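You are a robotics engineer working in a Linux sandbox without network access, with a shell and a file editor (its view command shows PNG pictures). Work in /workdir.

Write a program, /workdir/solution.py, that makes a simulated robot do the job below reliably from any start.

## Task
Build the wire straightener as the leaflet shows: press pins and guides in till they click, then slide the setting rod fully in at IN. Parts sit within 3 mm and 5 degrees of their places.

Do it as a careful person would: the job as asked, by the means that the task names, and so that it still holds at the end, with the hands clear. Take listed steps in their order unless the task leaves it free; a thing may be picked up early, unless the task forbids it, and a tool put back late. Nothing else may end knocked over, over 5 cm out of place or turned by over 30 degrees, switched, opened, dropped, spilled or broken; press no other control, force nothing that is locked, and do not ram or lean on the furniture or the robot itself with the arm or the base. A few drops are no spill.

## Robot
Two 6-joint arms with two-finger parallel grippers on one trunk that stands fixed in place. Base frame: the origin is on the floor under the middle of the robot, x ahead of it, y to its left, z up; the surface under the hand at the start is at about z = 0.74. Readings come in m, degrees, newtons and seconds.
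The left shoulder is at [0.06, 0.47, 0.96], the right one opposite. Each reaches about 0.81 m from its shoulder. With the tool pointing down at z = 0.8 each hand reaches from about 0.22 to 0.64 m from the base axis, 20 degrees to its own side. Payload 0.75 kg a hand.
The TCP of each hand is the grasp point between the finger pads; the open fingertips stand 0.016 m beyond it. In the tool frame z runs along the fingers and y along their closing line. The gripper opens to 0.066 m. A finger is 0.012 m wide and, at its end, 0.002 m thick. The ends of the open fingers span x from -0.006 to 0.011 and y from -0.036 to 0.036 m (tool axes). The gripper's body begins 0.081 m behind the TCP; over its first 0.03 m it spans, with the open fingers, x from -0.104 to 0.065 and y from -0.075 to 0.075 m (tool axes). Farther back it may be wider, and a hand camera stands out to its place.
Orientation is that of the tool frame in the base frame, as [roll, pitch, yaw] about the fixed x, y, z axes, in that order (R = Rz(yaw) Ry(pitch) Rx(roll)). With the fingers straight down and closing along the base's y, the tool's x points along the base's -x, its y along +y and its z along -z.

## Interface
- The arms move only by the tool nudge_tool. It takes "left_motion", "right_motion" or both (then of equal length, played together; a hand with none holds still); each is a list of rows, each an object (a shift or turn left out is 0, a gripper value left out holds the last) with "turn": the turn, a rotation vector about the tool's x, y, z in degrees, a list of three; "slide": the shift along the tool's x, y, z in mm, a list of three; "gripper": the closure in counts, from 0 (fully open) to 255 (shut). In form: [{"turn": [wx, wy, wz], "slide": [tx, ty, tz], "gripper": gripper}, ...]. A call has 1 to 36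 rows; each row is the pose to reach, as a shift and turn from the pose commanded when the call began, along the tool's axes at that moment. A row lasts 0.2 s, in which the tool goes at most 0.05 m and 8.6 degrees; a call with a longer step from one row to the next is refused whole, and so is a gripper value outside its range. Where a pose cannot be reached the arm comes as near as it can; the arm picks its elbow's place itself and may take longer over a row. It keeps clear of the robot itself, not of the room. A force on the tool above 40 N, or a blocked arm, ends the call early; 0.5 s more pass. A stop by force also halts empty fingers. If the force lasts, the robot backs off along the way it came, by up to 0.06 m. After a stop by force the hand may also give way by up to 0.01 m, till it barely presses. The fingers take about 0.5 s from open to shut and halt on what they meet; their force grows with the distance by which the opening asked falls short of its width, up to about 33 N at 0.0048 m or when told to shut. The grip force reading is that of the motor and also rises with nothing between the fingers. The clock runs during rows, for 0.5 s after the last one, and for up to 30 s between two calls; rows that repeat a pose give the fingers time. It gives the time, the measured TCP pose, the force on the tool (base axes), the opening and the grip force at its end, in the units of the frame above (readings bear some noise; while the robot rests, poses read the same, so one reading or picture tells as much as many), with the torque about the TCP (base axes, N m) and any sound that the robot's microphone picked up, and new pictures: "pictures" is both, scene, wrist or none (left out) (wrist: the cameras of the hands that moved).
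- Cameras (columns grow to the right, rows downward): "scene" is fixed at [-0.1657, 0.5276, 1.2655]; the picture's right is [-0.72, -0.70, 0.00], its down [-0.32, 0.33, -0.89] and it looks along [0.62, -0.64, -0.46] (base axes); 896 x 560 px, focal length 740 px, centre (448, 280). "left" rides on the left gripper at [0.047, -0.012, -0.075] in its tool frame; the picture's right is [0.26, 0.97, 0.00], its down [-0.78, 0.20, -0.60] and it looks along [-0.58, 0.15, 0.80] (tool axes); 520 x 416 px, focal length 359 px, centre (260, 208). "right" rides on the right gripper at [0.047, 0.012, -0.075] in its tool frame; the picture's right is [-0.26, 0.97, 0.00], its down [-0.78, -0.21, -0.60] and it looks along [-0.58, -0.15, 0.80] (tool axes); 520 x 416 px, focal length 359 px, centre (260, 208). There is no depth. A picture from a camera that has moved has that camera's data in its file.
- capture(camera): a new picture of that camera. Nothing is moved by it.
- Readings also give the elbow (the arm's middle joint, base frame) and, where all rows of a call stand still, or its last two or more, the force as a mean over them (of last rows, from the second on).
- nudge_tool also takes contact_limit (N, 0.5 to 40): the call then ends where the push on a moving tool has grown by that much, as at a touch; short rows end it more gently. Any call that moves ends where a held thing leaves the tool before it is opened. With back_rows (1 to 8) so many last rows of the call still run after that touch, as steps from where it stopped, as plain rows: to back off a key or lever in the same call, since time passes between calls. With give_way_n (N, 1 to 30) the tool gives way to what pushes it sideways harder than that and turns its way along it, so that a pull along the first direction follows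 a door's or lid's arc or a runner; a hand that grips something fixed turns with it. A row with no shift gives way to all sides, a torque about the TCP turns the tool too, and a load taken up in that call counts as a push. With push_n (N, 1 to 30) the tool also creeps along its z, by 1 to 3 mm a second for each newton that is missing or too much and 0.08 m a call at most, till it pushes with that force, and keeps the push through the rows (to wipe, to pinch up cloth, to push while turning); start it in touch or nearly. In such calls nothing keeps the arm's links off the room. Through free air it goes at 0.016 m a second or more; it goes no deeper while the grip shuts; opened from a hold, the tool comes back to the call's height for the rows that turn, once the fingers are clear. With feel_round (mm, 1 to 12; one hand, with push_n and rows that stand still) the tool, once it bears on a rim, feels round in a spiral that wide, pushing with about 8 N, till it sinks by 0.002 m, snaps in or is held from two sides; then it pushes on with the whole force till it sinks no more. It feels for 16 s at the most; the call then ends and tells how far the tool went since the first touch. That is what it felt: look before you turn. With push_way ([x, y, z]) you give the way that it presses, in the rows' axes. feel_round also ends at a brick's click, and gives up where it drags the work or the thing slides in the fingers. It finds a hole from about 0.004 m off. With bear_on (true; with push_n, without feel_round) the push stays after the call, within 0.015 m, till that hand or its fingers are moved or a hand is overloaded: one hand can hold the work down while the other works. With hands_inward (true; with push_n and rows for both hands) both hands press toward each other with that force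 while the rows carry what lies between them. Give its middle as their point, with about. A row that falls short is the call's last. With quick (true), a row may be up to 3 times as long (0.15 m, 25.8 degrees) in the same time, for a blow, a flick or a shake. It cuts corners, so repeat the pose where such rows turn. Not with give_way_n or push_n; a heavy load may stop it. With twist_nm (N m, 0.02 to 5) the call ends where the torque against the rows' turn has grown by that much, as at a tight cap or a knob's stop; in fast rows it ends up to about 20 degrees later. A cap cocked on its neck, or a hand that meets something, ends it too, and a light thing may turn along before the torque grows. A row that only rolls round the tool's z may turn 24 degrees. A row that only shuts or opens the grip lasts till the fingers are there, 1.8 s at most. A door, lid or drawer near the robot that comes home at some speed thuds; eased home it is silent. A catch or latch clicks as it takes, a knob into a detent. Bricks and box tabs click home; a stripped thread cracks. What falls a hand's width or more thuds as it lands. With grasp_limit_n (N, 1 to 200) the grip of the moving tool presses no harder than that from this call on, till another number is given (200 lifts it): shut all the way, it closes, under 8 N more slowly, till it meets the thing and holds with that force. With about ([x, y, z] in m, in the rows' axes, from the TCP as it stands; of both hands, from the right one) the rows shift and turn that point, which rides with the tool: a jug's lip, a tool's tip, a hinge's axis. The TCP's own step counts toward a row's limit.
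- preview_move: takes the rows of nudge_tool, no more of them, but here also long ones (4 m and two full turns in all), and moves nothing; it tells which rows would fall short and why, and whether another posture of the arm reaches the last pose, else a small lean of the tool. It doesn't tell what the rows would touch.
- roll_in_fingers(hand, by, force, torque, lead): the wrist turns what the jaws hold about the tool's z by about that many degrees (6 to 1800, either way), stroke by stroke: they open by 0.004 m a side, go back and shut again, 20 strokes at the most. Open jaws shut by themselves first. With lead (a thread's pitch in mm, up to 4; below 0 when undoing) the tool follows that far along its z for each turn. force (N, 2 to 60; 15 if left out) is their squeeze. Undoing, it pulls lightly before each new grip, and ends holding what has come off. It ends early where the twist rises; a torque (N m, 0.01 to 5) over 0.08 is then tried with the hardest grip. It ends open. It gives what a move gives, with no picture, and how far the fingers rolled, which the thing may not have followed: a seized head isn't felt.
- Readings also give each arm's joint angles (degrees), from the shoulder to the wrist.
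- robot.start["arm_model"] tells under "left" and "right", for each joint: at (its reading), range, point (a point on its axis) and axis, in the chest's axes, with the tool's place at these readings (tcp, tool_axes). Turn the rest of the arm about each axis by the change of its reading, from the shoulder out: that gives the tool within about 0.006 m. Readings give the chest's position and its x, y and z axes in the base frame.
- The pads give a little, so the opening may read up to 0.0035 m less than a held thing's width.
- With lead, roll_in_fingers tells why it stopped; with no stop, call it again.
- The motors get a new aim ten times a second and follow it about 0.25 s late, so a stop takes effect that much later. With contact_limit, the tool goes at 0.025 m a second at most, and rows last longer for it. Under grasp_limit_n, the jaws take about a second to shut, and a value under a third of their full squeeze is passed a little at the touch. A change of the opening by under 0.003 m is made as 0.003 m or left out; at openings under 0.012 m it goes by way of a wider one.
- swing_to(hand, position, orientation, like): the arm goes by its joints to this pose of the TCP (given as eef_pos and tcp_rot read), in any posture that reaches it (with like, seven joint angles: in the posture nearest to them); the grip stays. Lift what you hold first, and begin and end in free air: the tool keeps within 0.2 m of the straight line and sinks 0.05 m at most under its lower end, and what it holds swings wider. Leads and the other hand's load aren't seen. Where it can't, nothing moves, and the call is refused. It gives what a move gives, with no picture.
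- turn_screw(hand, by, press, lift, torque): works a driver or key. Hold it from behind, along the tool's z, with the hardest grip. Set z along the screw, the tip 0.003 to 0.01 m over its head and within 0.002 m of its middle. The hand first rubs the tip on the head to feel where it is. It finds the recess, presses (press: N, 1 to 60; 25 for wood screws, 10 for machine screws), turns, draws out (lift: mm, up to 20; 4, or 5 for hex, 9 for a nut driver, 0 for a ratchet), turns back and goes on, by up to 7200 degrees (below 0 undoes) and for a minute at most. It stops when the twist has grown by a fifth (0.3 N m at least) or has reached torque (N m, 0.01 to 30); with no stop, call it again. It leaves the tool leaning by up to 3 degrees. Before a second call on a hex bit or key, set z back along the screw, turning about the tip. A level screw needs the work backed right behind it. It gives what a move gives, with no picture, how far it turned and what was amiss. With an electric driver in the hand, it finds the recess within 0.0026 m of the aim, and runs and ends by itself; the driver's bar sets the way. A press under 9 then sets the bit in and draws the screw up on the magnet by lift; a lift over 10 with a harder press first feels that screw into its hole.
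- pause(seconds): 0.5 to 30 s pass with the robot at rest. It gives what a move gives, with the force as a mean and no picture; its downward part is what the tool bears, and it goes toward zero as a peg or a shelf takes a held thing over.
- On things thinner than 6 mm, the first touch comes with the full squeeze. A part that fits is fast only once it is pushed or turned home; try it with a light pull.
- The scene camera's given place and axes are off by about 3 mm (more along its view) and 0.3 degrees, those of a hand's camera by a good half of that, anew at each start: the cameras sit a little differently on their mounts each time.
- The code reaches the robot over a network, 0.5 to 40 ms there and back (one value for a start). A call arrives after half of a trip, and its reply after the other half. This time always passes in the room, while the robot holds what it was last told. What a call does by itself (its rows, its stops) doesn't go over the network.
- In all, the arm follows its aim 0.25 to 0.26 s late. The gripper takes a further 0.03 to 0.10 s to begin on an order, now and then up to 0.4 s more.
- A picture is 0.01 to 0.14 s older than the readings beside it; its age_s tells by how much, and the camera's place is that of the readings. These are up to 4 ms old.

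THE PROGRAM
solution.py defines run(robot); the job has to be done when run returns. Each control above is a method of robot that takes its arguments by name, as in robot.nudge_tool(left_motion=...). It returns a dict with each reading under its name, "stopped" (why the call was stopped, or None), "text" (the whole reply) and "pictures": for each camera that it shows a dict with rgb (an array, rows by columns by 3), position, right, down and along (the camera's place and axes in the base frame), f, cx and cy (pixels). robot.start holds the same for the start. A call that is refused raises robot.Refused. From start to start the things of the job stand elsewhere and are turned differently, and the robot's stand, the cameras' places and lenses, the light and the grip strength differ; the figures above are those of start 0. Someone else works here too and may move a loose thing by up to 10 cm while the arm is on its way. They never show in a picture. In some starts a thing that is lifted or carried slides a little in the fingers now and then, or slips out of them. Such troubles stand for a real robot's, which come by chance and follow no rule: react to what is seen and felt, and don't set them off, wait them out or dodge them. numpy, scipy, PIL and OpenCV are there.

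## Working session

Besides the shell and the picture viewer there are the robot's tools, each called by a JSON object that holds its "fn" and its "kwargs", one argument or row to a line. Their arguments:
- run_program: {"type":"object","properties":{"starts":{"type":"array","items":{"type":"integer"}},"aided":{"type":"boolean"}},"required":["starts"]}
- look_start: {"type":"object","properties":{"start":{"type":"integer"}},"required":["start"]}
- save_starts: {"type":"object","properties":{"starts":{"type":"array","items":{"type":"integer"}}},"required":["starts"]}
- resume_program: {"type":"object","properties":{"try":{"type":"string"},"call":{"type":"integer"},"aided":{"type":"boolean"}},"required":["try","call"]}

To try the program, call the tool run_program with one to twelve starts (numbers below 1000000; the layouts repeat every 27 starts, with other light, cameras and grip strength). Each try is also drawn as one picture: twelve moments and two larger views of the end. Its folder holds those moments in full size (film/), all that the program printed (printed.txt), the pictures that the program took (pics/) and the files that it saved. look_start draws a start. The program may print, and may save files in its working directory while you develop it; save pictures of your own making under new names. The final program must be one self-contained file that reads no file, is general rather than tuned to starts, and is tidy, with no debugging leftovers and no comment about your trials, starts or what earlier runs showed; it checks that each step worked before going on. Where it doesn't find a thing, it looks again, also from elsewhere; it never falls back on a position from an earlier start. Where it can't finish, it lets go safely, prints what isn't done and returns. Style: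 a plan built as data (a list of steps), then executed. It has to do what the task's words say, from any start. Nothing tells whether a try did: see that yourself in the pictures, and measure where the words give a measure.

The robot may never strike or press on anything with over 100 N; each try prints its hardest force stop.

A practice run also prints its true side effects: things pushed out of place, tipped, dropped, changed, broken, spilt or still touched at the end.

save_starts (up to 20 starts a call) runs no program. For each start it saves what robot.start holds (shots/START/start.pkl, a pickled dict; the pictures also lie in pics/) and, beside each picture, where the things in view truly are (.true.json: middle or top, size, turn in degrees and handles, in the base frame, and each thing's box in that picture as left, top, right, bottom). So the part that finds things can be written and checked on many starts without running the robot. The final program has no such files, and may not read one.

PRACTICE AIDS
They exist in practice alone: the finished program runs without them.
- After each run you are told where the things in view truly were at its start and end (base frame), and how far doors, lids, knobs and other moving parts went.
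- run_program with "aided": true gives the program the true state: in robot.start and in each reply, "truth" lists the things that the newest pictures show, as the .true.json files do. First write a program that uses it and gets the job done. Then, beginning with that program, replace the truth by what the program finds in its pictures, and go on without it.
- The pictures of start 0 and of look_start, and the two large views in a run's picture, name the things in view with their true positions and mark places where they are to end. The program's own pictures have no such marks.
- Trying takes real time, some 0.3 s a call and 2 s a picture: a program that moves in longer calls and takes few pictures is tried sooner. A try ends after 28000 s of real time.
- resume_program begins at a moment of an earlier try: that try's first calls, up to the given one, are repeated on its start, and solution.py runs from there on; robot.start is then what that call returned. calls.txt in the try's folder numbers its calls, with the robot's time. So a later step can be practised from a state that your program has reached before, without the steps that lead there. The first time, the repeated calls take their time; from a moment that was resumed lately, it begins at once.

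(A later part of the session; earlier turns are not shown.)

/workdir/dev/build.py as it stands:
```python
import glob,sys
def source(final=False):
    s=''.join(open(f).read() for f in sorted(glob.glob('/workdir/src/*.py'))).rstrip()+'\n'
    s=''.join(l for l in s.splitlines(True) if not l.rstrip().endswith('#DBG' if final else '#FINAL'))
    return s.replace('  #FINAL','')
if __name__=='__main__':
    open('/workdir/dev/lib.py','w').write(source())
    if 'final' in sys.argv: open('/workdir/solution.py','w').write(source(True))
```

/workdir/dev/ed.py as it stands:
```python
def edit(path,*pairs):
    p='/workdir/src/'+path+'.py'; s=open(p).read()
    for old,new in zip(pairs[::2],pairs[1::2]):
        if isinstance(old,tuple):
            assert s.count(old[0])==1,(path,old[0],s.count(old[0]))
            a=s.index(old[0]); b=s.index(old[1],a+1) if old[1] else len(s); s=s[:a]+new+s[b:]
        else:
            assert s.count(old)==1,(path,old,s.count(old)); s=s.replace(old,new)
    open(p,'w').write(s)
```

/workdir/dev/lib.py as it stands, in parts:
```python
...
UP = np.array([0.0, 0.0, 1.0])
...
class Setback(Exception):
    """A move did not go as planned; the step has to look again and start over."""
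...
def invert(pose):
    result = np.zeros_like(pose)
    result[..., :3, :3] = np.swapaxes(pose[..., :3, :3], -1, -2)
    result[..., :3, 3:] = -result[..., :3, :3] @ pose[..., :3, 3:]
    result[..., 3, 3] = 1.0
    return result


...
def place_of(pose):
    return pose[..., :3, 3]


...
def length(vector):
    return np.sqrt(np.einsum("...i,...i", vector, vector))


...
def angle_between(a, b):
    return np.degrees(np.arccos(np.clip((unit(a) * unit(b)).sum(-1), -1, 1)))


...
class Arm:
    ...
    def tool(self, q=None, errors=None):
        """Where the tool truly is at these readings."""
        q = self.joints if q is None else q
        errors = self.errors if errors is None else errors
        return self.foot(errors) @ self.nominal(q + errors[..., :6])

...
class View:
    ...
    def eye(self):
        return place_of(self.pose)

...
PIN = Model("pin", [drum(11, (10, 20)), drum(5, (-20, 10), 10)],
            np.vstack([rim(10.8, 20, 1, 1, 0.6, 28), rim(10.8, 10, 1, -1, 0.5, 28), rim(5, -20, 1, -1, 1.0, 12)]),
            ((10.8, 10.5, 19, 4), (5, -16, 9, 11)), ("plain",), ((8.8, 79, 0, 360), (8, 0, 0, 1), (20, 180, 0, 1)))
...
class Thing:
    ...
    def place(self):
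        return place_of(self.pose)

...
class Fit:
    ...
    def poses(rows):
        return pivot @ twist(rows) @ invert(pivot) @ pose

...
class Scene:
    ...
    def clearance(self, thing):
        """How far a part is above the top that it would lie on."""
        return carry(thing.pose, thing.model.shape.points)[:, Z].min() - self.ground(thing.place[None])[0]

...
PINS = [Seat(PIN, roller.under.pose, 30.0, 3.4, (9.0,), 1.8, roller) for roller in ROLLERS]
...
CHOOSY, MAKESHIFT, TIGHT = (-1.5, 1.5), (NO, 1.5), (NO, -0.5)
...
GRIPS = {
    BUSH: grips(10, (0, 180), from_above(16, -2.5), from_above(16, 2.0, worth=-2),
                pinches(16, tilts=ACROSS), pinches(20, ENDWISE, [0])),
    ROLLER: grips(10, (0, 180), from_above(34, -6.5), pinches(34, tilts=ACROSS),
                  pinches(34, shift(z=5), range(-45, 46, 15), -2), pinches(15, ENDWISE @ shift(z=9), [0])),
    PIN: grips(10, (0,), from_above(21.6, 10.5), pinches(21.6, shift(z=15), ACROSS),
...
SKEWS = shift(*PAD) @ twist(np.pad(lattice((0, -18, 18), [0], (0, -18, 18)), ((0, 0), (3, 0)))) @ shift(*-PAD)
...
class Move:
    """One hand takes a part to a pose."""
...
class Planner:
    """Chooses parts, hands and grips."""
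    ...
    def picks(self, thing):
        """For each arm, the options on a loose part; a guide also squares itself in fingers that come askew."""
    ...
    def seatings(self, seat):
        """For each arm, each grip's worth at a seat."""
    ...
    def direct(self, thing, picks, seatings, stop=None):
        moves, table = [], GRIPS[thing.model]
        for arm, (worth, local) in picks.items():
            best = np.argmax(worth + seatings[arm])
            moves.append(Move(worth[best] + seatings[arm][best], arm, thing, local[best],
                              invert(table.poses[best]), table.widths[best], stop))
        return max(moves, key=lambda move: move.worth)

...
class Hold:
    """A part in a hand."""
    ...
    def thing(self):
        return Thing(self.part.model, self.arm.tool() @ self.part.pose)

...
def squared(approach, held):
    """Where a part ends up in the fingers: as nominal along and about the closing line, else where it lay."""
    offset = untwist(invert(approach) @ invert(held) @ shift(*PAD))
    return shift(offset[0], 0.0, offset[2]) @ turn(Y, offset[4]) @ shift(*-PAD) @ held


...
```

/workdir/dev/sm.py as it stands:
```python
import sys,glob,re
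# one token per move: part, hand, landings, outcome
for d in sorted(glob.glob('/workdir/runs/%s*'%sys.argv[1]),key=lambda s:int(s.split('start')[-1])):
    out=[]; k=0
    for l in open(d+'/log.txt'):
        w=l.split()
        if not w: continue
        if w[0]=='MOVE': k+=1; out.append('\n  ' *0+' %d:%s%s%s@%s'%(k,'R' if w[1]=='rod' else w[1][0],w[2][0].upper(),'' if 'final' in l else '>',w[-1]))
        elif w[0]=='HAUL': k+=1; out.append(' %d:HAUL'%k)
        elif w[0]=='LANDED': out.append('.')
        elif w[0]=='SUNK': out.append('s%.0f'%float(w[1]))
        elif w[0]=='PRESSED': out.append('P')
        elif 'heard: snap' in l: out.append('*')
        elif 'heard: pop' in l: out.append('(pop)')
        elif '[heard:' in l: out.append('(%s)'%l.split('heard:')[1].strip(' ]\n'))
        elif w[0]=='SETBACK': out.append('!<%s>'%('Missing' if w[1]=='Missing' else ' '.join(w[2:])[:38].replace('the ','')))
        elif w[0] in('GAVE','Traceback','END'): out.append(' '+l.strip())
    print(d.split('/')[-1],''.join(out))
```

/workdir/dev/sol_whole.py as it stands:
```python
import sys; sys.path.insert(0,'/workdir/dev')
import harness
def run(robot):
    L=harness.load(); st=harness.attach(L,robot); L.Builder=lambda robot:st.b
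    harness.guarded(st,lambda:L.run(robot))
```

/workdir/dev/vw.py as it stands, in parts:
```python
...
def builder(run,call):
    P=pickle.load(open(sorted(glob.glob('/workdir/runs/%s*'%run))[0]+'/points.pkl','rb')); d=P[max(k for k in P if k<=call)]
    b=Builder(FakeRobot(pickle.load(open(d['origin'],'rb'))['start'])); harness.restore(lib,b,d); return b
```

```bash
cd /workdir && grep -n "Move(\|\.held\|\.direct(" src/*.py && sed -n 402,468p src/i_grips.py
```

```text
src/i_grips.py:240:            moves.append(Move(worth[best] + seatings[arm][best], arm, thing, local[best],
src/i_grips.py:326:            move = self.direct(thing, picks, {arm: table.worth + there[arm][0] for arm in self.arms}, stop)
src/i_grips.py:327:            onward = 0.0 if seatings is None else self.direct(thing, there, seatings).worth
src/i_grips.py:340:        move = max((self.direct(thing, picks[thing], seatings) for thing in picks), key=lambda move: move.worth)
src/i_grips.py:406:        return self.direct(thing, picks, dict.fromkeys(self.arms, table.seating))
src/m_work.py:89:        askew = abs((move.approach @ move.held)[Y, Y]) < 0.99
src/m_work.py:103:        return Hold(arm, Thing(thing.model, squared(move.approach @ invert(tool) @ arm.tool(), move.held)), move.width)
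    def regrip(self, thing, way, arms):
        """The best grip of some arms on a part that stands in the bed, for taking it along a way."""
        table, (self.least, self.margin) = GRIPS[thing.model], MAKESHIFT
        picks = {arm: self.options(arm, thing.model, way, table.seating > NO, 20.0) for arm in arms}
        return self.direct(thing, picks, dict.fromkeys(self.arms, table.seating))

    def presser(self, seat):
        """The arm, the tool's pose and its point with which the shut fingertips best press a part toward home."""
        thing, (self.least, self.margin) = self.scene.fitted[seat], MAKESHIFT
        tilt, lean, spin = combinations(np.arange(0, 61, 10), np.arange(0, 360, 20), np.arange(0, 360, 20))
        local = turn(Z, lean) @ turn(Y, 180 - tilt) @ turn(Z, spin)
        heights = carry(local, FINGERTIP)[..., Z]
        low = np.exp(heights.min(-1, keepdims=True) - heights)
        tips = low @ FINGERTIP / low.sum(-1, keepdims=True)
        local = shift(z=seat.model.shape.points[:, Z].max()) @ local @ shift(*-tips.T)
        way, tools, worth = [(thing.pose, thing), (self.scene.bed.pose @ seat.pose, thing)], thing.pose @ local, []
        for arm in self.arms:
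            q = arm.joints_for(tools)
            twisting = np.cross(arm.frames(q)[1][:, :3, Z], tools[:, :3, Z]) @ thing.pose[:3, Z]   # the forearm's roll
            worth.append(self.along(arm, way, local, 0.0, LIFT) - tilt / 8
                         - np.nan_to_num(4.0 * abs(twisting) + abs(q - arm.joints).max(-1) / 100))
        if np.max(worth) == NO:
            raise Setback("the %s cannot be pressed" % thing.model.name)
        hand, best = divmod(np.argmax(worth), len(tools))
        return self.arms[hand], tools[best], tips[best]

    def awkward(self, seat, bed):
        """Whether a seat is hard to get at with the bed at a pose, even with no part lying about."""
        there = Planner(self.arms, self.scene.imagined(bed))
        there.shunned = self.shunned
        return max(worth.max() for worth in there.seatings(seat).values()) < AWKWARD

    def handy_pose(self):
        """The nearest pose for the bed, in the open between the trays, at which no empty seat is awkward."""
        scene = self.scene
        spots = scene.middle + lattice(np.arange(10, 80, 5), np.arange(-30, 31, 5), [12])
        room = room_at(spots[:, None], scene.furniture())
        x, y, _ = spots[np.argmax(np.minimum(room, 104) + 0.05 * room - 0.1 * spots[:, X])]
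        nearer, yaw = combinations((0, 20), (-90, -75, -105, 55, 70, 120))
        poses = flat_pose(x - nearer, y, BED_TOP, yaw)
        for pose in poses[np.argsort(apart(poses, scene.bed.pose) + 20.0 * (yaw > 0))]:
            if room_at(carry(pose, BED_RIM), scene.furniture()) > 10.0 and not any(
                    self.awkward(seat, pose) for seat in GUIDES + [WIRE_PATH] if seat not in scene.fitted):
                return pose
        return poses[0]

    def haul(self):
        """A grip on an end roller or its pin, and the bed's poses as it is drawn toward the handy pose; or None."""
        scene, goal = self.scene, self.handy_pose()
        end, hand, bearing, reach = combinations((0, -1), (0, 1), np.arange(0, 360, 15), (25, 45, 65))
        pivots = np.array([place_of(ROLLERS[k].pose) for k in end])
        beds = towed(scene.bed.pose, pivots, reach[:, None] * turn(Z, bearing)[:, :3, X])
        outward = heading(carry(scene.bed.pose, pivots) - np.array([arm.shoulder for arm in self.arms])[hand])
        strength = 1.0 - 0.8 * np.sin(np.radians(bearing - outward)) ** 4   # an arm is soft across its reach
        gains = strength * (apart(scene.bed.pose, goal) - apart(beds[:, -1], goal))
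        for things, loss in ((scene.furniture(), np.inf), (scene.loose, 6.0)):
            least = min(5.0, room_at(carry(scene.bed.pose, BED_RIM), things) - 0.5)
            gains[room_at(carry(beds, BED_RIM), things).min(-1) < least] -= loss
        for k in np.argsort(-gains)[:np.count_nonzero(gains > 1.5)]:
            for seat, least in ((ROLLERS[end[k]], 2.5), (PINS[end[k]], 1.0)):   # drawn low down, the bed tips less
                thing = scene.fitted[seat]
                way = [(thing.pose, thing)] + [(bed @ seat.pose, *scene.work()) for bed in beds[k]]
                move = self.regrip(thing, way, [self.arms[hand[k]]])
                if move.worth > least:
                    return move, beds[k]
        return None
```

```bash
cd /workdir/dev && export OMP_NUM_THREADS=1 && python - <<'E'
from ed import edit
edit('i_grips',"""            moves.append(Move(worth[best] + seatings[arm][best], arm, thing, local[best],
                              invert(table.poses[best]), table.widths[best], stop))
""","""            unskewed = table.symmetries @ table.poses[best]
            held = invert(unskewed[np.argmax((unskewed * local[best])[:, :3, :3].sum((1, 2)))])
            moves.append(Move(worth[best] + seatings[arm][best], arm, thing, local[best], held, table.widths[best], stop))
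""".replace("""            moves.append(Move(worth[best] + seatings[arm][best], arm, thing, local[best], held, table.widths[best], stop))
""","""            moves.append(Move((worth + seatings[arm])[best], arm, thing, local[best], held, table.widths[best], stop))
"""))
edit('m_work',"""        askew = abs((move.approach @ move.held)[Y, Y]) < 0.99
""","""        askew = (move.held @ move.approach)[Y, Y] < 0.99
""","""        if not -3.0 < arm.opening - move.width < 1.0:
            raise Setback("the fingers missed the %s" % thing.model.name)
        return Hold(arm, Thing(thing.model, squared(move.approach @ invert(tool) @ arm.tool(), move.held)), move.width)
""","""        if not -3.0 < arm.opening - move.width < (4.5 if askew else 1.0):
            raise Setback("the fingers missed the %s" % thing.model.name)
        jammed = arm.opening > move.width + 2.0   # it has stayed askew
        pose = squared(move.approach @ invert(tool) @ arm.tool(), invert(move.approach) if jammed else move.held)
        return Hold(arm, Thing(thing.model, pose), arm.opening if jammed else move.width)
""")
E
cd .. && python dev/build.py && awk 'length>120 && !/#DBG/ {print FILENAME": "FNR}' src/*.py; cat dev/vw.py | head -40; python - <<'E'
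import sys; sys.path.insert(0,'dev')
import numpy as np, lib as L, types
rng=np.random.default_rng(0)
P=L.Planner([0],None)
for m in (L.BUSH,L.ROLLER,L.PIN,L.GUIDE,L.ROD):
    T=L.GRIPS[m]; e=[]; ask=[]
    for _ in range(300):
        K=L.SKEWS[rng.integers(9)] if m is L.GUIDE else np.eye(4)
        S=T.symmetries[rng.integers(len(T.symmetries))]
        worth=rng.random(len(T.poses)); local=S@T.poses@K
        mv=P.direct(L.Thing(m,np.eye(4)),{0:(worth,local)},{0:np.zeros(len(worth))})
        e.append(abs(mv.held@mv.approach-K).max()); 
        h=L.squared(mv.approach,mv.held); e.append(L.length(L.place_of(h-mv.held)))
        e.append(abs(L.squared(mv.approach,L.invert(mv.approach))-L.invert(mv.approach)).max())
        ask.append(((mv.held@mv.approach)[1,1]<.99)==(abs(K-np.eye(4)).max()>1e-6))
    print(m.name,max(e),all(ask))
E
```

```text
from mp import *
import harness,lib
def rec(run,n): return pickle.load(open(sorted(glob.glob('/workdir/runs/%s*'%run))[0]+'/ov/%04d.pkl'%n,'rb'))
def getview(run,n):
    tag,jpg,uv,ok,c,d=rec(run,n); v=View(dict(rgb=cv2.imdecode(jpg,1)[...,::-1],f=d['f'],cx=d['c'][0]+.5,cy=d['c'][1]+.5),d['cam'])
    v.blockers=[Solid(a.astype(float),b.astype(float)) for a,b in d['blockers']]; v.joints=d['joints']; v.d=d; return v
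def builder(run,call):
    P=pickle.load(open(sorted(glob.glob('/workdir/runs/%s*'%run))[0]+'/points.pkl','rb')); d=P[max(k for k in P if k<=call)]
    b=Builder(FakeRobot(pickle.load(open(d['origin'],'rb'))['start'])); harness.restore(lib,b,d); return b
bush 5.0242958677880805e-15 True
roller 3.972054645195637e-15 True
pin 5.0242958677880805e-15 True
guide 7.160723346098895e-15 True
rod 1.9860273225978185e-15 True
```

```bash
cd /workdir && mkdir -p old/v27 && cp src/* old/v27/ && cp dev/sol_whole.py solution.py
```

```text
(no output)
```

{"fn": "run_program", "kwargs": {
  "starts": [1114,1124]
}}

```text
start 1114: the program ran to its end; ended at 1422 s after 920 calls; force stops 0; side effects: straightener guide1 is still touched; picture: runs/032_start1114/film.png
truly, at the start (base frame, m): orange straightener bed middle [0.551, 0.145, 0.751], turned -89.0 degrees; long bronze bush middle [0.482, 0.223, 0.75], turned 76.0 degrees; white grooved roller middle [0.617, 0.448, 0.747], turned 69.0 degrees; long bronze bush middle [0.319, 0.211, 0.75], turned 47.0 degrees; white grooved roller middle [0.642, 0.167, 0.747], turned 131.0 degrees; long bronze bush middle [0.492, 0.298, 0.766], turned -10.0 degrees; white grooved roller middle [0.297, 0.422, 0.757], turned -133.0 degrees; long bronze bush middle [0.697, 0.404, 0.75], turned -107.0 degrees; white grooved roller middle [0.45, 0.063, 0.747], turned 98.0 degrees; long bronze bush middle [0.592, 0.272, 0.748], turned 8.0 degrees; white grooved roller middle [0.627, 0.39, 0.757], turned -88.0 degrees; red-handled setting rod middle [0.382, 0.163, 0.77], turned 174.0 degrees; steel axle pin middle [0.323, 0.023, 0.749], turned 18.0 degrees; steel axle pin middle [0.384, -0.137, 0.749], turned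 0.0 degrees; steel axle pin middle [0.444, -0.012, 0.764], turned 53.0 degrees; steel axle pin middle [0.568, -0.149, 0.749], turned 173.0 degrees
truly, at the end (base frame, m): orange straightener bed middle [0.551, 0.145, 0.751], turned -89.0 degrees; white grooved roller middle [0.569, 0.145, 0.769], turned 100.0 degrees; white grooved roller middle [0.535, 0.12, 0.769], turned 129.0 degrees; white grooved roller middle [0.568, 0.195, 0.769], turned -166.0 degrees; white grooved roller middle [0.57, 0.095, 0.769], turned 112.0 degrees; white grooved roller middle [0.534, 0.17, 0.769], turned 172.0 degrees; red-handled setting rod middle [0.382, 0.163, 0.77], turned 174.0 degrees; steel axle pin middle [0.568, 0.195, 0.768], turned 79.0 degrees; steel axle pin middle [0.535, 0.12, 0.768], turned 140.0 degrees; steel axle pin middle [0.57, 0.095, 0.769], turned 64.0 degrees; steel axle pin middle [0.534, 0.17, 0.768], turned 141.0 degrees; steel axle pin middle [0.569, 0.145, 0.768], turned -105.0 degrees; brass wire guide middle [0.468, -0.175, 0.746], turned 126.0 degrees; brass wire guide middle [0.565, -0.003, 0.784], turned 73.0 degrees; blue kit board middle [0.473, -0.041, 0.748], turned -90.0 degrees; black timer cam middle [0.489, -0.239, 0.762], turned -98.0 degrees
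GAVE UP (dev limit)

start 1124: the program ran to its end; ended at 1162 s after 716 calls; force stops 0; side effects: none; picture: runs/032_start1124/film.png
truly, at the start (base frame, m): orange straightener bed middle [0.486, 0.145, 0.751], turned 86.0 degrees; long bronze bush middle [0.565, 0.234, 0.75], turned 57.0 degrees; white grooved roller middle [0.668, 0.394, 0.747], turned 89.0 degrees; long bronze bush middle [0.553, 0.424, 0.748], turned -179.0 degrees; white grooved roller middle [0.467, 0.283, 0.763], turned -143.0 degrees; long bronze bush middle [0.452, 0.432, 0.75], turned -87.0 degrees; white grooved roller middle [0.341, 0.425, 0.747], turned -47.0 degrees; long bronze bush middle [0.305, 0.234, 0.75], turned -7.0 degrees; white grooved roller middle [0.642, 0.161, 0.747], turned -67.0 degrees; long bronze bush middle [0.56, 0.333, 0.766], turned 66.0 degrees; white grooved roller middle [0.607, 0.35, 0.763], turned 99.0 degrees; red-handled setting rod middle [0.37, 0.143, 0.77], turned -179.0 degrees; steel axle pin middle [0.322, -0.004, 0.749], turned 143.0 degrees; steel axle pin middle [0.363, -0.165, 0.749], turned -34.0 degrees; steel axle pin middle [0.444, -0.012, 0.764], turned 53.0 degrees; steel axle pin middle [0.436, -0.157, 0.749], turned -59.0 degrees
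truly, at the end (base frame, m): orange straightener bed middle [0.486, 0.145, 0.751], turned 86.0 degrees; white grooved roller middle [0.469, 0.146, 0.769], turned 87.0 degrees; long bronze bush middle [0.465, 0.096, 0.768], turned 25.0 degrees; white grooved roller middle [0.502, 0.119, 0.769], turned 103.0 degrees; white grooved roller middle [0.506, 0.168, 0.769], turned 113.0 degrees; white grooved roller middle [0.465, 0.097, 0.769], turned -160.0 degrees; white grooved roller middle [0.473, 0.196, 0.769], turned 178.0 degrees; red-handled setting rod middle [0.37, 0.143, 0.77], turned -179.0 degrees; steel axle pin middle [0.469, 0.146, 0.768], turned -133.0 degrees; steel axle pin middle [0.502, 0.119, 0.768], turned -135.0 degrees; steel axle pin middle [0.491, 0.066, 0.767], turned 71.0 degrees; steel axle pin middle [0.473, 0.196, 0.768], turned -14.0 degrees; steel axle pin middle [0.505, 0.168, 0.769], turned -5.0 degrees; brass wire guide middle [0.541, -0.054, 0.762], turned -134.0 degrees; brass wire guide middle [0.569, 0.041, 0.746], turned -77.0 degrees; blue kit board middle [0.371, 0.135, 0.756], turned -89.0 degrees
GAVE UP (dev limit)
```

```bash
cd /workdir && export OMP_NUM_THREADS=1 && python dev/sm.py 032 2>&1 | fold -w 240; awk '/^MOVE guide/{f=1} f' runs/032_start1114/log.txt | grep -v -E '^  bed|track|POINT|sink' | cut -c1-170 | head -60
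```

```text
032_start1114  1:bL@68.s4 2:bL@135.s4 3:bL@180.s4 4:bL@223.s4 5:bL@266.s4 6:rL@316.s16 7:rL@354.s16 8:rL@395.s16 9:rL@447.s15 10:rL@492.s16 11:pL@546.s20*P 12:pL@612..s20*P 13:pL@711...s25*P 14:pR>@830 15:pL@862.s20*P 16:pR>@952 17:pL@984.s
20*P 18:gR>@1067!<guide has slid in fingers> 19:gL>@1138!<guide has slid in fingers> 20:gR>@1204!<guide has slid in fingers> 21:gL>@1270!<guide has slid in fingers> 22:gL>@1341!<guide has slid in fingers> 23:gR>@1408!<guide has slid in fing
ers> GAVE UP END cpu 160 sim 1422 calls 920 rss 425
032_start1124  1:bL@64.s5 2:bL@125.s4 3:bL@173.s5 4:bL@214.s4 5:bL@261.s4 6:rL@318.s16 7:rL@364.s14 8:rL@411.s15 9:rL@462.s15 10:rL@507.s15 11:pL@553!<stopped in row 8 (left hand): held>!<Missing> 12:pL@659.s24*P 13:pR@745.s20*P 14:pR>@840 
15:pL@872.s22*P 16:pR@952.s22*P!<no grip takes a pin to its seat>!<no grip takes a pin to its seat>!<no grip takes a pin to its seat>!<no grip takes a pin to its seat>!<no grip takes a pin to its seat>!<no grip takes a pin to its seat> GAVE
 UP END cpu 148 sim 1162 calls 716 rss 399
MOVE guide right [572.  -31.1 762.1] [567.1  -8.2 765. ] worth 11.3 tilt 44 t 1067
  refit guide [-4.2  4.8 -0.4] 0.82 96
      #256 c762
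    settle [-1.3 -0.3 -0.7]
  gripped 29.6 of 26.4 from 46.4 [-1.3 -0.3 -0.7]
  gauge [-0.8  0.9  2.  -0.1 -0.3  0.2] 0.77 0.77 88
      #257 c768
SETBACK Setback the guide has slid in the fingers
  gauge [-0.1 -0.   0.2 -0.1  0.1 -0. ] 0.74 0.74 87
      #258 c769
  gauge [-0.   0.   0.  -0.3  0.1 -0.1] 0.74 0.74 87
      #259 c771
  refit guide [ 0.2 -0.6 -0.2] 0.80 85
      #260 c779
  refind bed [-0.1  0.   0.3  0.1 -0.3 -0. ] 0.68 1768
      #261 c785
      #262 c785
      #263 c785
  CHECK guide [-3.2  1.1  3.9] 0.28 121 3
      #264 c785
      #265 c785
      #266 c785
  ASTRAY [-11.2 135.4  93.5] 0.58 54
      #267 c785
      #268 c785
      #269 c785
REVIEW missing [0, 0, 0, 0, 0] bed [551.2 140.6 762. ] -89.23
MOVE guide left [564.9  -8.4 762.3] [387.1 381.8 765. ] worth 11.6 tilt 46 t 1138
  refit guide [ 0.9 -1.5 -0.9] 0.66 103
      #270 c793
    settle [-1.5  0.6 -1.3]
  gripped 29.3 of 26.4 from 36.4 [-1.5  0.6 -1.3]
  gauge [-1.1  0.7 -0.9 -1.1  0.5 -0.6] 0.61 0.61 92
      #271 c799
SETBACK Setback the guide has slid in the fingers
  gauge [ 0.1 -0.  -0.2 -0.5 -0.2 -0.3] 0.64 0.64 92
      #272 c800
  gauge [-0.2  0.1  0.5 -0.9  0.3 -0.4] 0.69 0.69 92
      #273 c802
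  refit guide [ 0.3  0.1 -0.6] 0.67 91
      #274 c810
  refind bed [-0.  -0.2  0.5  0.1 -0.2 -0. ] 0.69 1730
      #275 c815
      #276 c815
      #277 c815
  CHECK guide [-2.6  0.1  0.7] 0.28 86 3
      #278 c815
      #279 c815
      #280 c815
  ASTRAY [-13.4   3.3   4.8] 0.60 36
      #281 c815
      #282 c815
      #283 c815
REVIEW missing [0, 0, 0, 0, 0] bed [551.  140.6 762. ] -89.26
MOVE guide right [566.7  -7.3 762.5] [567.1  -8.2 765. ] worth 10.9 tilt 43 t 1204
  refit guide [-0.5  1.1 -0.7] 0.81 96
      #284 c822
    settle [-0.1  1.2 -0.7]
  gripped 29.6 of 26.4 from 46.4 [-0.1  1.2 -0.7]
  gauge [ 0.1  0.5  2.9 -0.3  0.1  0.5] 0.77 0.77 89
```

```bash
cd /workdir && awk '/^MOVE pin/{n++} n>=5' runs/032_start1124/log.txt | grep -v -E '^  bed|track|POINT|sink' | cut -c1-170 | head -110
```

```text
MOVE pin left [432.  -51.3 764.9] final worth 17.2 tilt 59 t 872
  refit pin [ 3.  -1.1 -0.1] 0.85 28
      #204 c564
    settle [ 0.7 -0.3  0.6]
  gripped 20.6 of 21.6 from 37.6 [ 0.7 -0.3  0.6]
  gauge [-0.1  0.3  0.2  0.   0.1  0. ] 0.77 0.77 31
      #205 c570
  gauge [ 0.4 -0.1 -1.6 -0.  -0.2 -0. ] 0.80 0.80 32
      #206 c572
      #207 c572
  post across 0.83 shown 1.00 at 230 room 45 of 123
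    aim [-1.1  0.4] -5.1 0.4
  gauge [ 0.3 -0.  -0.6  0.  -0.1  0. ] 0.85 0.85 33
      #208 c577
  cross 0.00 [-18  14  21  28  37  47  48  37  24  10 -24] [-0.   1.4 -1.5] 0.82 33 0.82 57
      #209 c577
      #210 c577
      #211 c577
    under [-0.   0.1  0.  -0.1 -0.2 -0. ] 0.89 24
      #212 c577
    under [ 0.1  0.2  0.1 -1.   0.3  0. ] 0.86 52
      #213 c577
  ENTRY [-2.3  1.4 -5.3] [-3.5  1.  -4.7] [-2.4  1.2 -5.2]
    aim [-0.8  0.3] -5.2 0.7
    aim [ 0.5 -0.8] -5.5 0.3
    aim [-0.6  0.6] -5.4 0.2
    aim [0.  0.2] -5.1 0.3
  LANDED pin [-1.2  0.8 -4.7] tilt 19
    bear 2 [-0.2 -0.2 -9.9] [-6.0, 3.5, 3.8]
    bear 2 [ -0.3  -0.4 -13.6] [-2.0, 2.0, 4.7]
    bear 2 [ -0.2  -0.4 -16.9] [-1.3, 1.0, 6.7]
    bear 2 [  0.5  -0.5 -17.8] [-1.2, 0.3, 8.5]
    bear 2 [  0.9  -0.6 -18.3] [1.6, -1.3, 10.3]
    bear 5 [  1.   -0.5 -22.2] [-2.1, 0.5, 9.7]
  SUNK 22.2 of 21.0
      #214 c597
      #215 c598
  CHECK pin [7.8 0.2 0.6] 0.76 79 2
      #216 c598
      #217 c598
      #218 c602
    aim [-0.6 -0.4] -8.3 0.3
    bear 4 [ 2.  -0.3 -1.1] [0.9, -1.1, 11.0]
    bear 8 [ 1.1  0.7 -4.5] [2.8, -1.5, 11.3]
      [heard: snap]
    bear 8 [ 1.   0.6 -7.4] [1.9, -0.8, 11.8]
  PRESSED 7.8 1
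MOVE pin right [321.6  -9.1 748.9] final worth 8.6 tilt 36 t 952
  refit pin [-1.2  1.  -1.3] 0.75 68
      #219 c623
    settle [ 0.2 -0.2 -0.5]
  gripped 20.8 of 21.6 from 27.6 [ 0.2 -0.2 -0.5]
  gauge [-1.3  1.   0.6  0.2 -0.1  0.2] 0.70 0.70 49
      #220 c629
  gauge [ 0.4  0.2 -1.   0.1  0.3  0.1] 0.71 0.71 47
      #221 c632
      #222 c632
  post across 1.00 shown 1.00 at 180 room 45 of 936
    aim [0.1 0.7] -3.8 0.4
  gauge [ 0.  -0.  -0.1  0.  -0.   0. ] 0.67 0.67 48
      #223 c637
  cross 0.00 [-42 -16  -5   9  22  29  24  11   0  -8 -34] [-0.   2.2  2.1] 0.67 48 0.76 59
      #224 c637
      #225 c637
      #226 c637
    under [ 0.1  0.4 -0.  -0.2 -1.3 -0. ] 0.84 37
      #227 c637
    under [ 0.2  0.1  0.2 -0.4  1.8  0. ] 0.78 66
      #228 c637
  ENTRY [-0.8 -0.1 -3.5] [-0.8 -1.  -4.4] [-0.9 -0.  -3.8]
    aim [-0.3  0.7] -3.8 0.8
    aim [-0.9 -0.1] -5.0 1.0
    aim [ 0.4 -1.3] -6.2 0.3
    aim [ 1.  -0.1] -3.7 0.7
    aim [-0.7  0.8] -4.6 1.6
    aim [-1.6  0.4] -4.9 1.8
    aim [ 1.7 -1.4] -3.7 1.0
    aim [0.3 0.3] -3.1 1.1
  LANDED pin [-0.5 -2.6 -3.6] tilt 55
    bear 2 [ -0.3  -2.3 -11.4] [-5.9, -9.4, 7.2]
    bear 2 [  0.1  -0.7 -14.4] [-4.2, -5.1, 6.4]
    bear 2 [  0.4  -0.5 -18.3] [-3.1, -3.7, 6.3]
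    bear 2 [  0.4  -0.1 -18.9] [-6.5, -5.8, 9.4]
    bear 5 [  0.5   0.5 -20.1] [-4.6, -4.7, 11.1]
    bear 5 [  0.5   0.6 -20.3] [-4.5, -4.1, 9.5]
    bear 8 [  0.7   0.6 -22.1] [-4.4, -5.4, 13.0]
  SUNK 22.1 of 21.0
      #229 c657
      #230 c658
  CHECK pin [10.2  0.2  1. ] 0.69 106 2
      #231 c658
      #232 c658
      #233 c663
    aim [-0.2  1.1] -9.2 0.2
    aim [ 1.5 -1.3] -7.8 0.4
    aim [-0.3 -0.4] -8.0 0.3
    bear 4 [ 2.7 -1.   0.1] [2.8, -0.6, 12.7]
    bear 8 [ 2.9 -1.  -0.2] [-0.3, 1.2, 15.0]
    bear 12 [ 1.1 -0.4 -8. ] [3.9, -3.1, 11.4]
      [heard: snap]
    bear 12 [ 1.4 -0.4 -9.9] [1.2, -0.9, 19.0]
  PRESSED 10.2 1
SETBACK Setback no grip takes a pin to its seat
  refind bed [-0.2  0.2 -0.2 -0.2  0.1  0.1] 0.71 1774
      #234 c690
      #235 c690
      #236 c690
  CHECK pin [-2.2  1.3  2.2] 0.28 118 3
      #237 c690
      #238 c690
```

```bash
cd /workdir && export OMP_NUM_THREADS=1 && awk '/^MOVE pin/{n++} n>=1 && n<2' runs/032_start1124/log.txt | grep -E 'SETBACK|search|REVIEW|STOPPED|gauge|gripped|MOVE|ASTRAY|CHECK' | cut -c1-170; grep -E "search|REVIEW|POINT" runs/032_start1124/log.txt | tail -14 | cut -c1-150; cd dev; timeout 200 python - <<'E'
from vw import *
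import time
L=lib
b=builder('032_start1124',700); sc=b.scene; pl=b.planner
for t in sc.loose: print(t.model.name,t.place.round(1),'tilt',round(float(angle_between(t.pose[:3,2],UP))),'clear',round(float(sc.clearance(t)),1))
print([ (k.model.name) for k in sc.fitted].count('pin'))
seat=[s for s in PINS if s not in sc.fitted][0]; print('seat',place_of(sc.bed.pose@seat.pose))
for pl.least,pl.margin in (CHOOSY,MAKESHIFT,TIGHT):
    print('seatings',[w.max() for w in pl.seatings(seat).values()],[[w.max() for w,_ in pl.picks(t).values()] for t in sc.loose if t.model is PIN])
E
```

```text
MOVE pin left [443.4 -17.6 763.4] final worth 19.3 tilt 15 t 553
  gripped 21.0 of 21.6 from 37.6 [-0.1 -0.9  2. ]
  gauge [-0.5  0.5  0.1 -1.7 -3.1  0.3] 0.52 0.73 58
      [STOPPED stopped in row 8 (left hand): the held thing left the tool; the commanded pose is now the measured one]
SETBACK Setback stopped in row 8 (left hand): the held thing left the tool; the commanded pose is now the measured one
SETBACK Missing [560.  100.3 785.1]
  CHECK pin [-4.5  1.   1.8] 0.27 102 3
  CHECK roller [0.4 0.3 1.8] 0.75 229 3
  CHECK roller [0.4 0.3 1.3] 0.79 233 3
  CHECK roller [0.5 0.2 1.8] 0.79 235 3
  CHECK roller [0.3 0.4 1.6] 0.77 236 3
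  CHECK roller [0.3 0.3 1. ] 0.80 234 3
   search [537.   92.3 750. ] 0.70 None 0.00 0
   search [537.  107.3 750. ] 0.70 None 0.00 0
   search [546.   80.3 750. ] 0.70 None 0.00 0
   search [546.  119.3 750. ] 0.70 None 0.00 0
   search [552.   95.3 750. ] 0.70 None 0.00 0
   search [558.  110.3 750. ] 0.70 None 0.00 0
   search [561.   77.3 750. ] 0.70 None 0.00 0
   search [567.   92.3 750. ] 0.70 None 0.00 0
   search [567.  122.3 750. ] 0.70 None 0.00 0
   search [573.  107.3 750. ] 0.70 None 0.00 0
   search [582.   89.3 750. ] 0.70 None 0.00 0
   search [417.   26.3 750. ] 0.62 pin 0.35 97
   search [498.   59.3 772. ] 0.61 pin 0.39 336
   search [432.   23.3 750. ] 0.55 None 0.00 0
   search [459.   20.3 750. ] 0.55 None 0.00 0
   search [498.   74.3 772. ] 0.55 pin 0.39 336
   search [417.   41.3 750. ] 0.54 None 0.00 0
   search [543.   20.3 750. ] 0.52 None 0.00 0
   search [528.   20.3 750. ] 0.51 None 0.00 0
   search [513.   20.3 750. ] 0.50 None 0.00 0
   search [498.   20.3 750. ] 0.50 None 0.00 0
   search [477.   20.3 750. ] 0.48 None 0.00 0
   search [483.   56.3 772. ] 0.48 pin 0.38 346
   search [483.   71.3 772. ] 0.47 pin 0.39 336
   search [432.   41.3 750. ] 0.45 None 0.00 0
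   search [450.   41.3 750. ] 0.43 None 0.00 0
   search [456.   71.3 772. ] 0.42 None 0.00 0
   search [504.   44.3 750. ] 0.40 None 0.00 0
   search [465.   59.3 772. ] 0.39 None 0.00 0
   search [477.   38.3 750. ] 0.36 None 0.00 0
   search [552.   38.3 750. ] 0.36 None 0.00 0
   search [450.   56.3 772. ] 0.33 None 0.00 0
   search [588.   14.3 750. ] 0.32 None 0.00 0
   search [558.   20.3 750. ] 0.32 None 0.00 0
   search [516.   14.3 766. ] 0.31 None 0.00 0
   search [498.   14.3 766. ] 0.30 None 0.00 0
   search [492.   35.3 750. ] 0.29 pin 0.30 61
   search [462.   14.3 766. ] 0.28 None 0.00 0
   search [510.   47.3 772. ] 0.27 None 0.00 0
   search [531.   35.3 750. ] 0.26 None 0.00 0
REVIEW missing [0, 0, 0, 0, 1] bed [486.1 139.4 762. ] 85.60
   search [328.2 -15.  750. ] 0.70 pin 0.73 128
REVIEW missing [0, 0, 0, 0, 0] bed [486.1 139.4 762. ] 85.60
POINT c599 t931 ('pin', 14) done 12
POINT c619 t952 ('pin', 12) done 13
POINT c659 t1016 ('pin', 12) done 13
POINT c685 t1048 ('pin', 10) done 14
REVIEW missing [0, 0, 0, 0, 0] bed [486.3 138.6 762. ] 85.41
POINT c690 t1061 ('pin', 10) done 14
REVIEW missing [0, 0, 0, 0, 0] bed [486.1 138.5 762. ] 85.54
POINT c696 t1088 ('pin', 10) done 14
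REVIEW missing [0, 0, 0, 0, 0] bed [485.8 139.  762. ] 85.50
POINT c703 t1112 ('pin', 10) done 14
REVIEW missing [0, 0, 0, 0, 0] bed [486.  138.9 762. ] 85.67
POINT c710 t1138 ('pin', 10) done 14
REVIEW missing [0, 0, 0, 0, 0] bed [485.8 139.  762. ] 85.68
POINT c716 t1162 ('pin', 10) done 14
rod [368.5 226.4 770.4] tilt 90 clear 23.8
guide [541.1 -61.9 762.1] tilt 90 clear -0.1
guide [568.8  33.7 746.2] tilt 89 clear 0.0
pin [698.1 331.4 749.1] tilt 80 clear -0.0
4
seat [464.99  90.02 768.  ]
seatings [np.float64(9.996464343724224), np.float64(8.154731789180788)] [[np.float64(-inf), np.float64(-inf)]]
seatings [np.float64(9.996464343724224), np.float64(8.154731789180788)] [[np.float64(-inf), np.float64(-inf)]]
seatings [np.float64(9.996464343724224), np.float64(8.154731789180788)] [[np.float64(-inf), np.float64(-inf)]]
```

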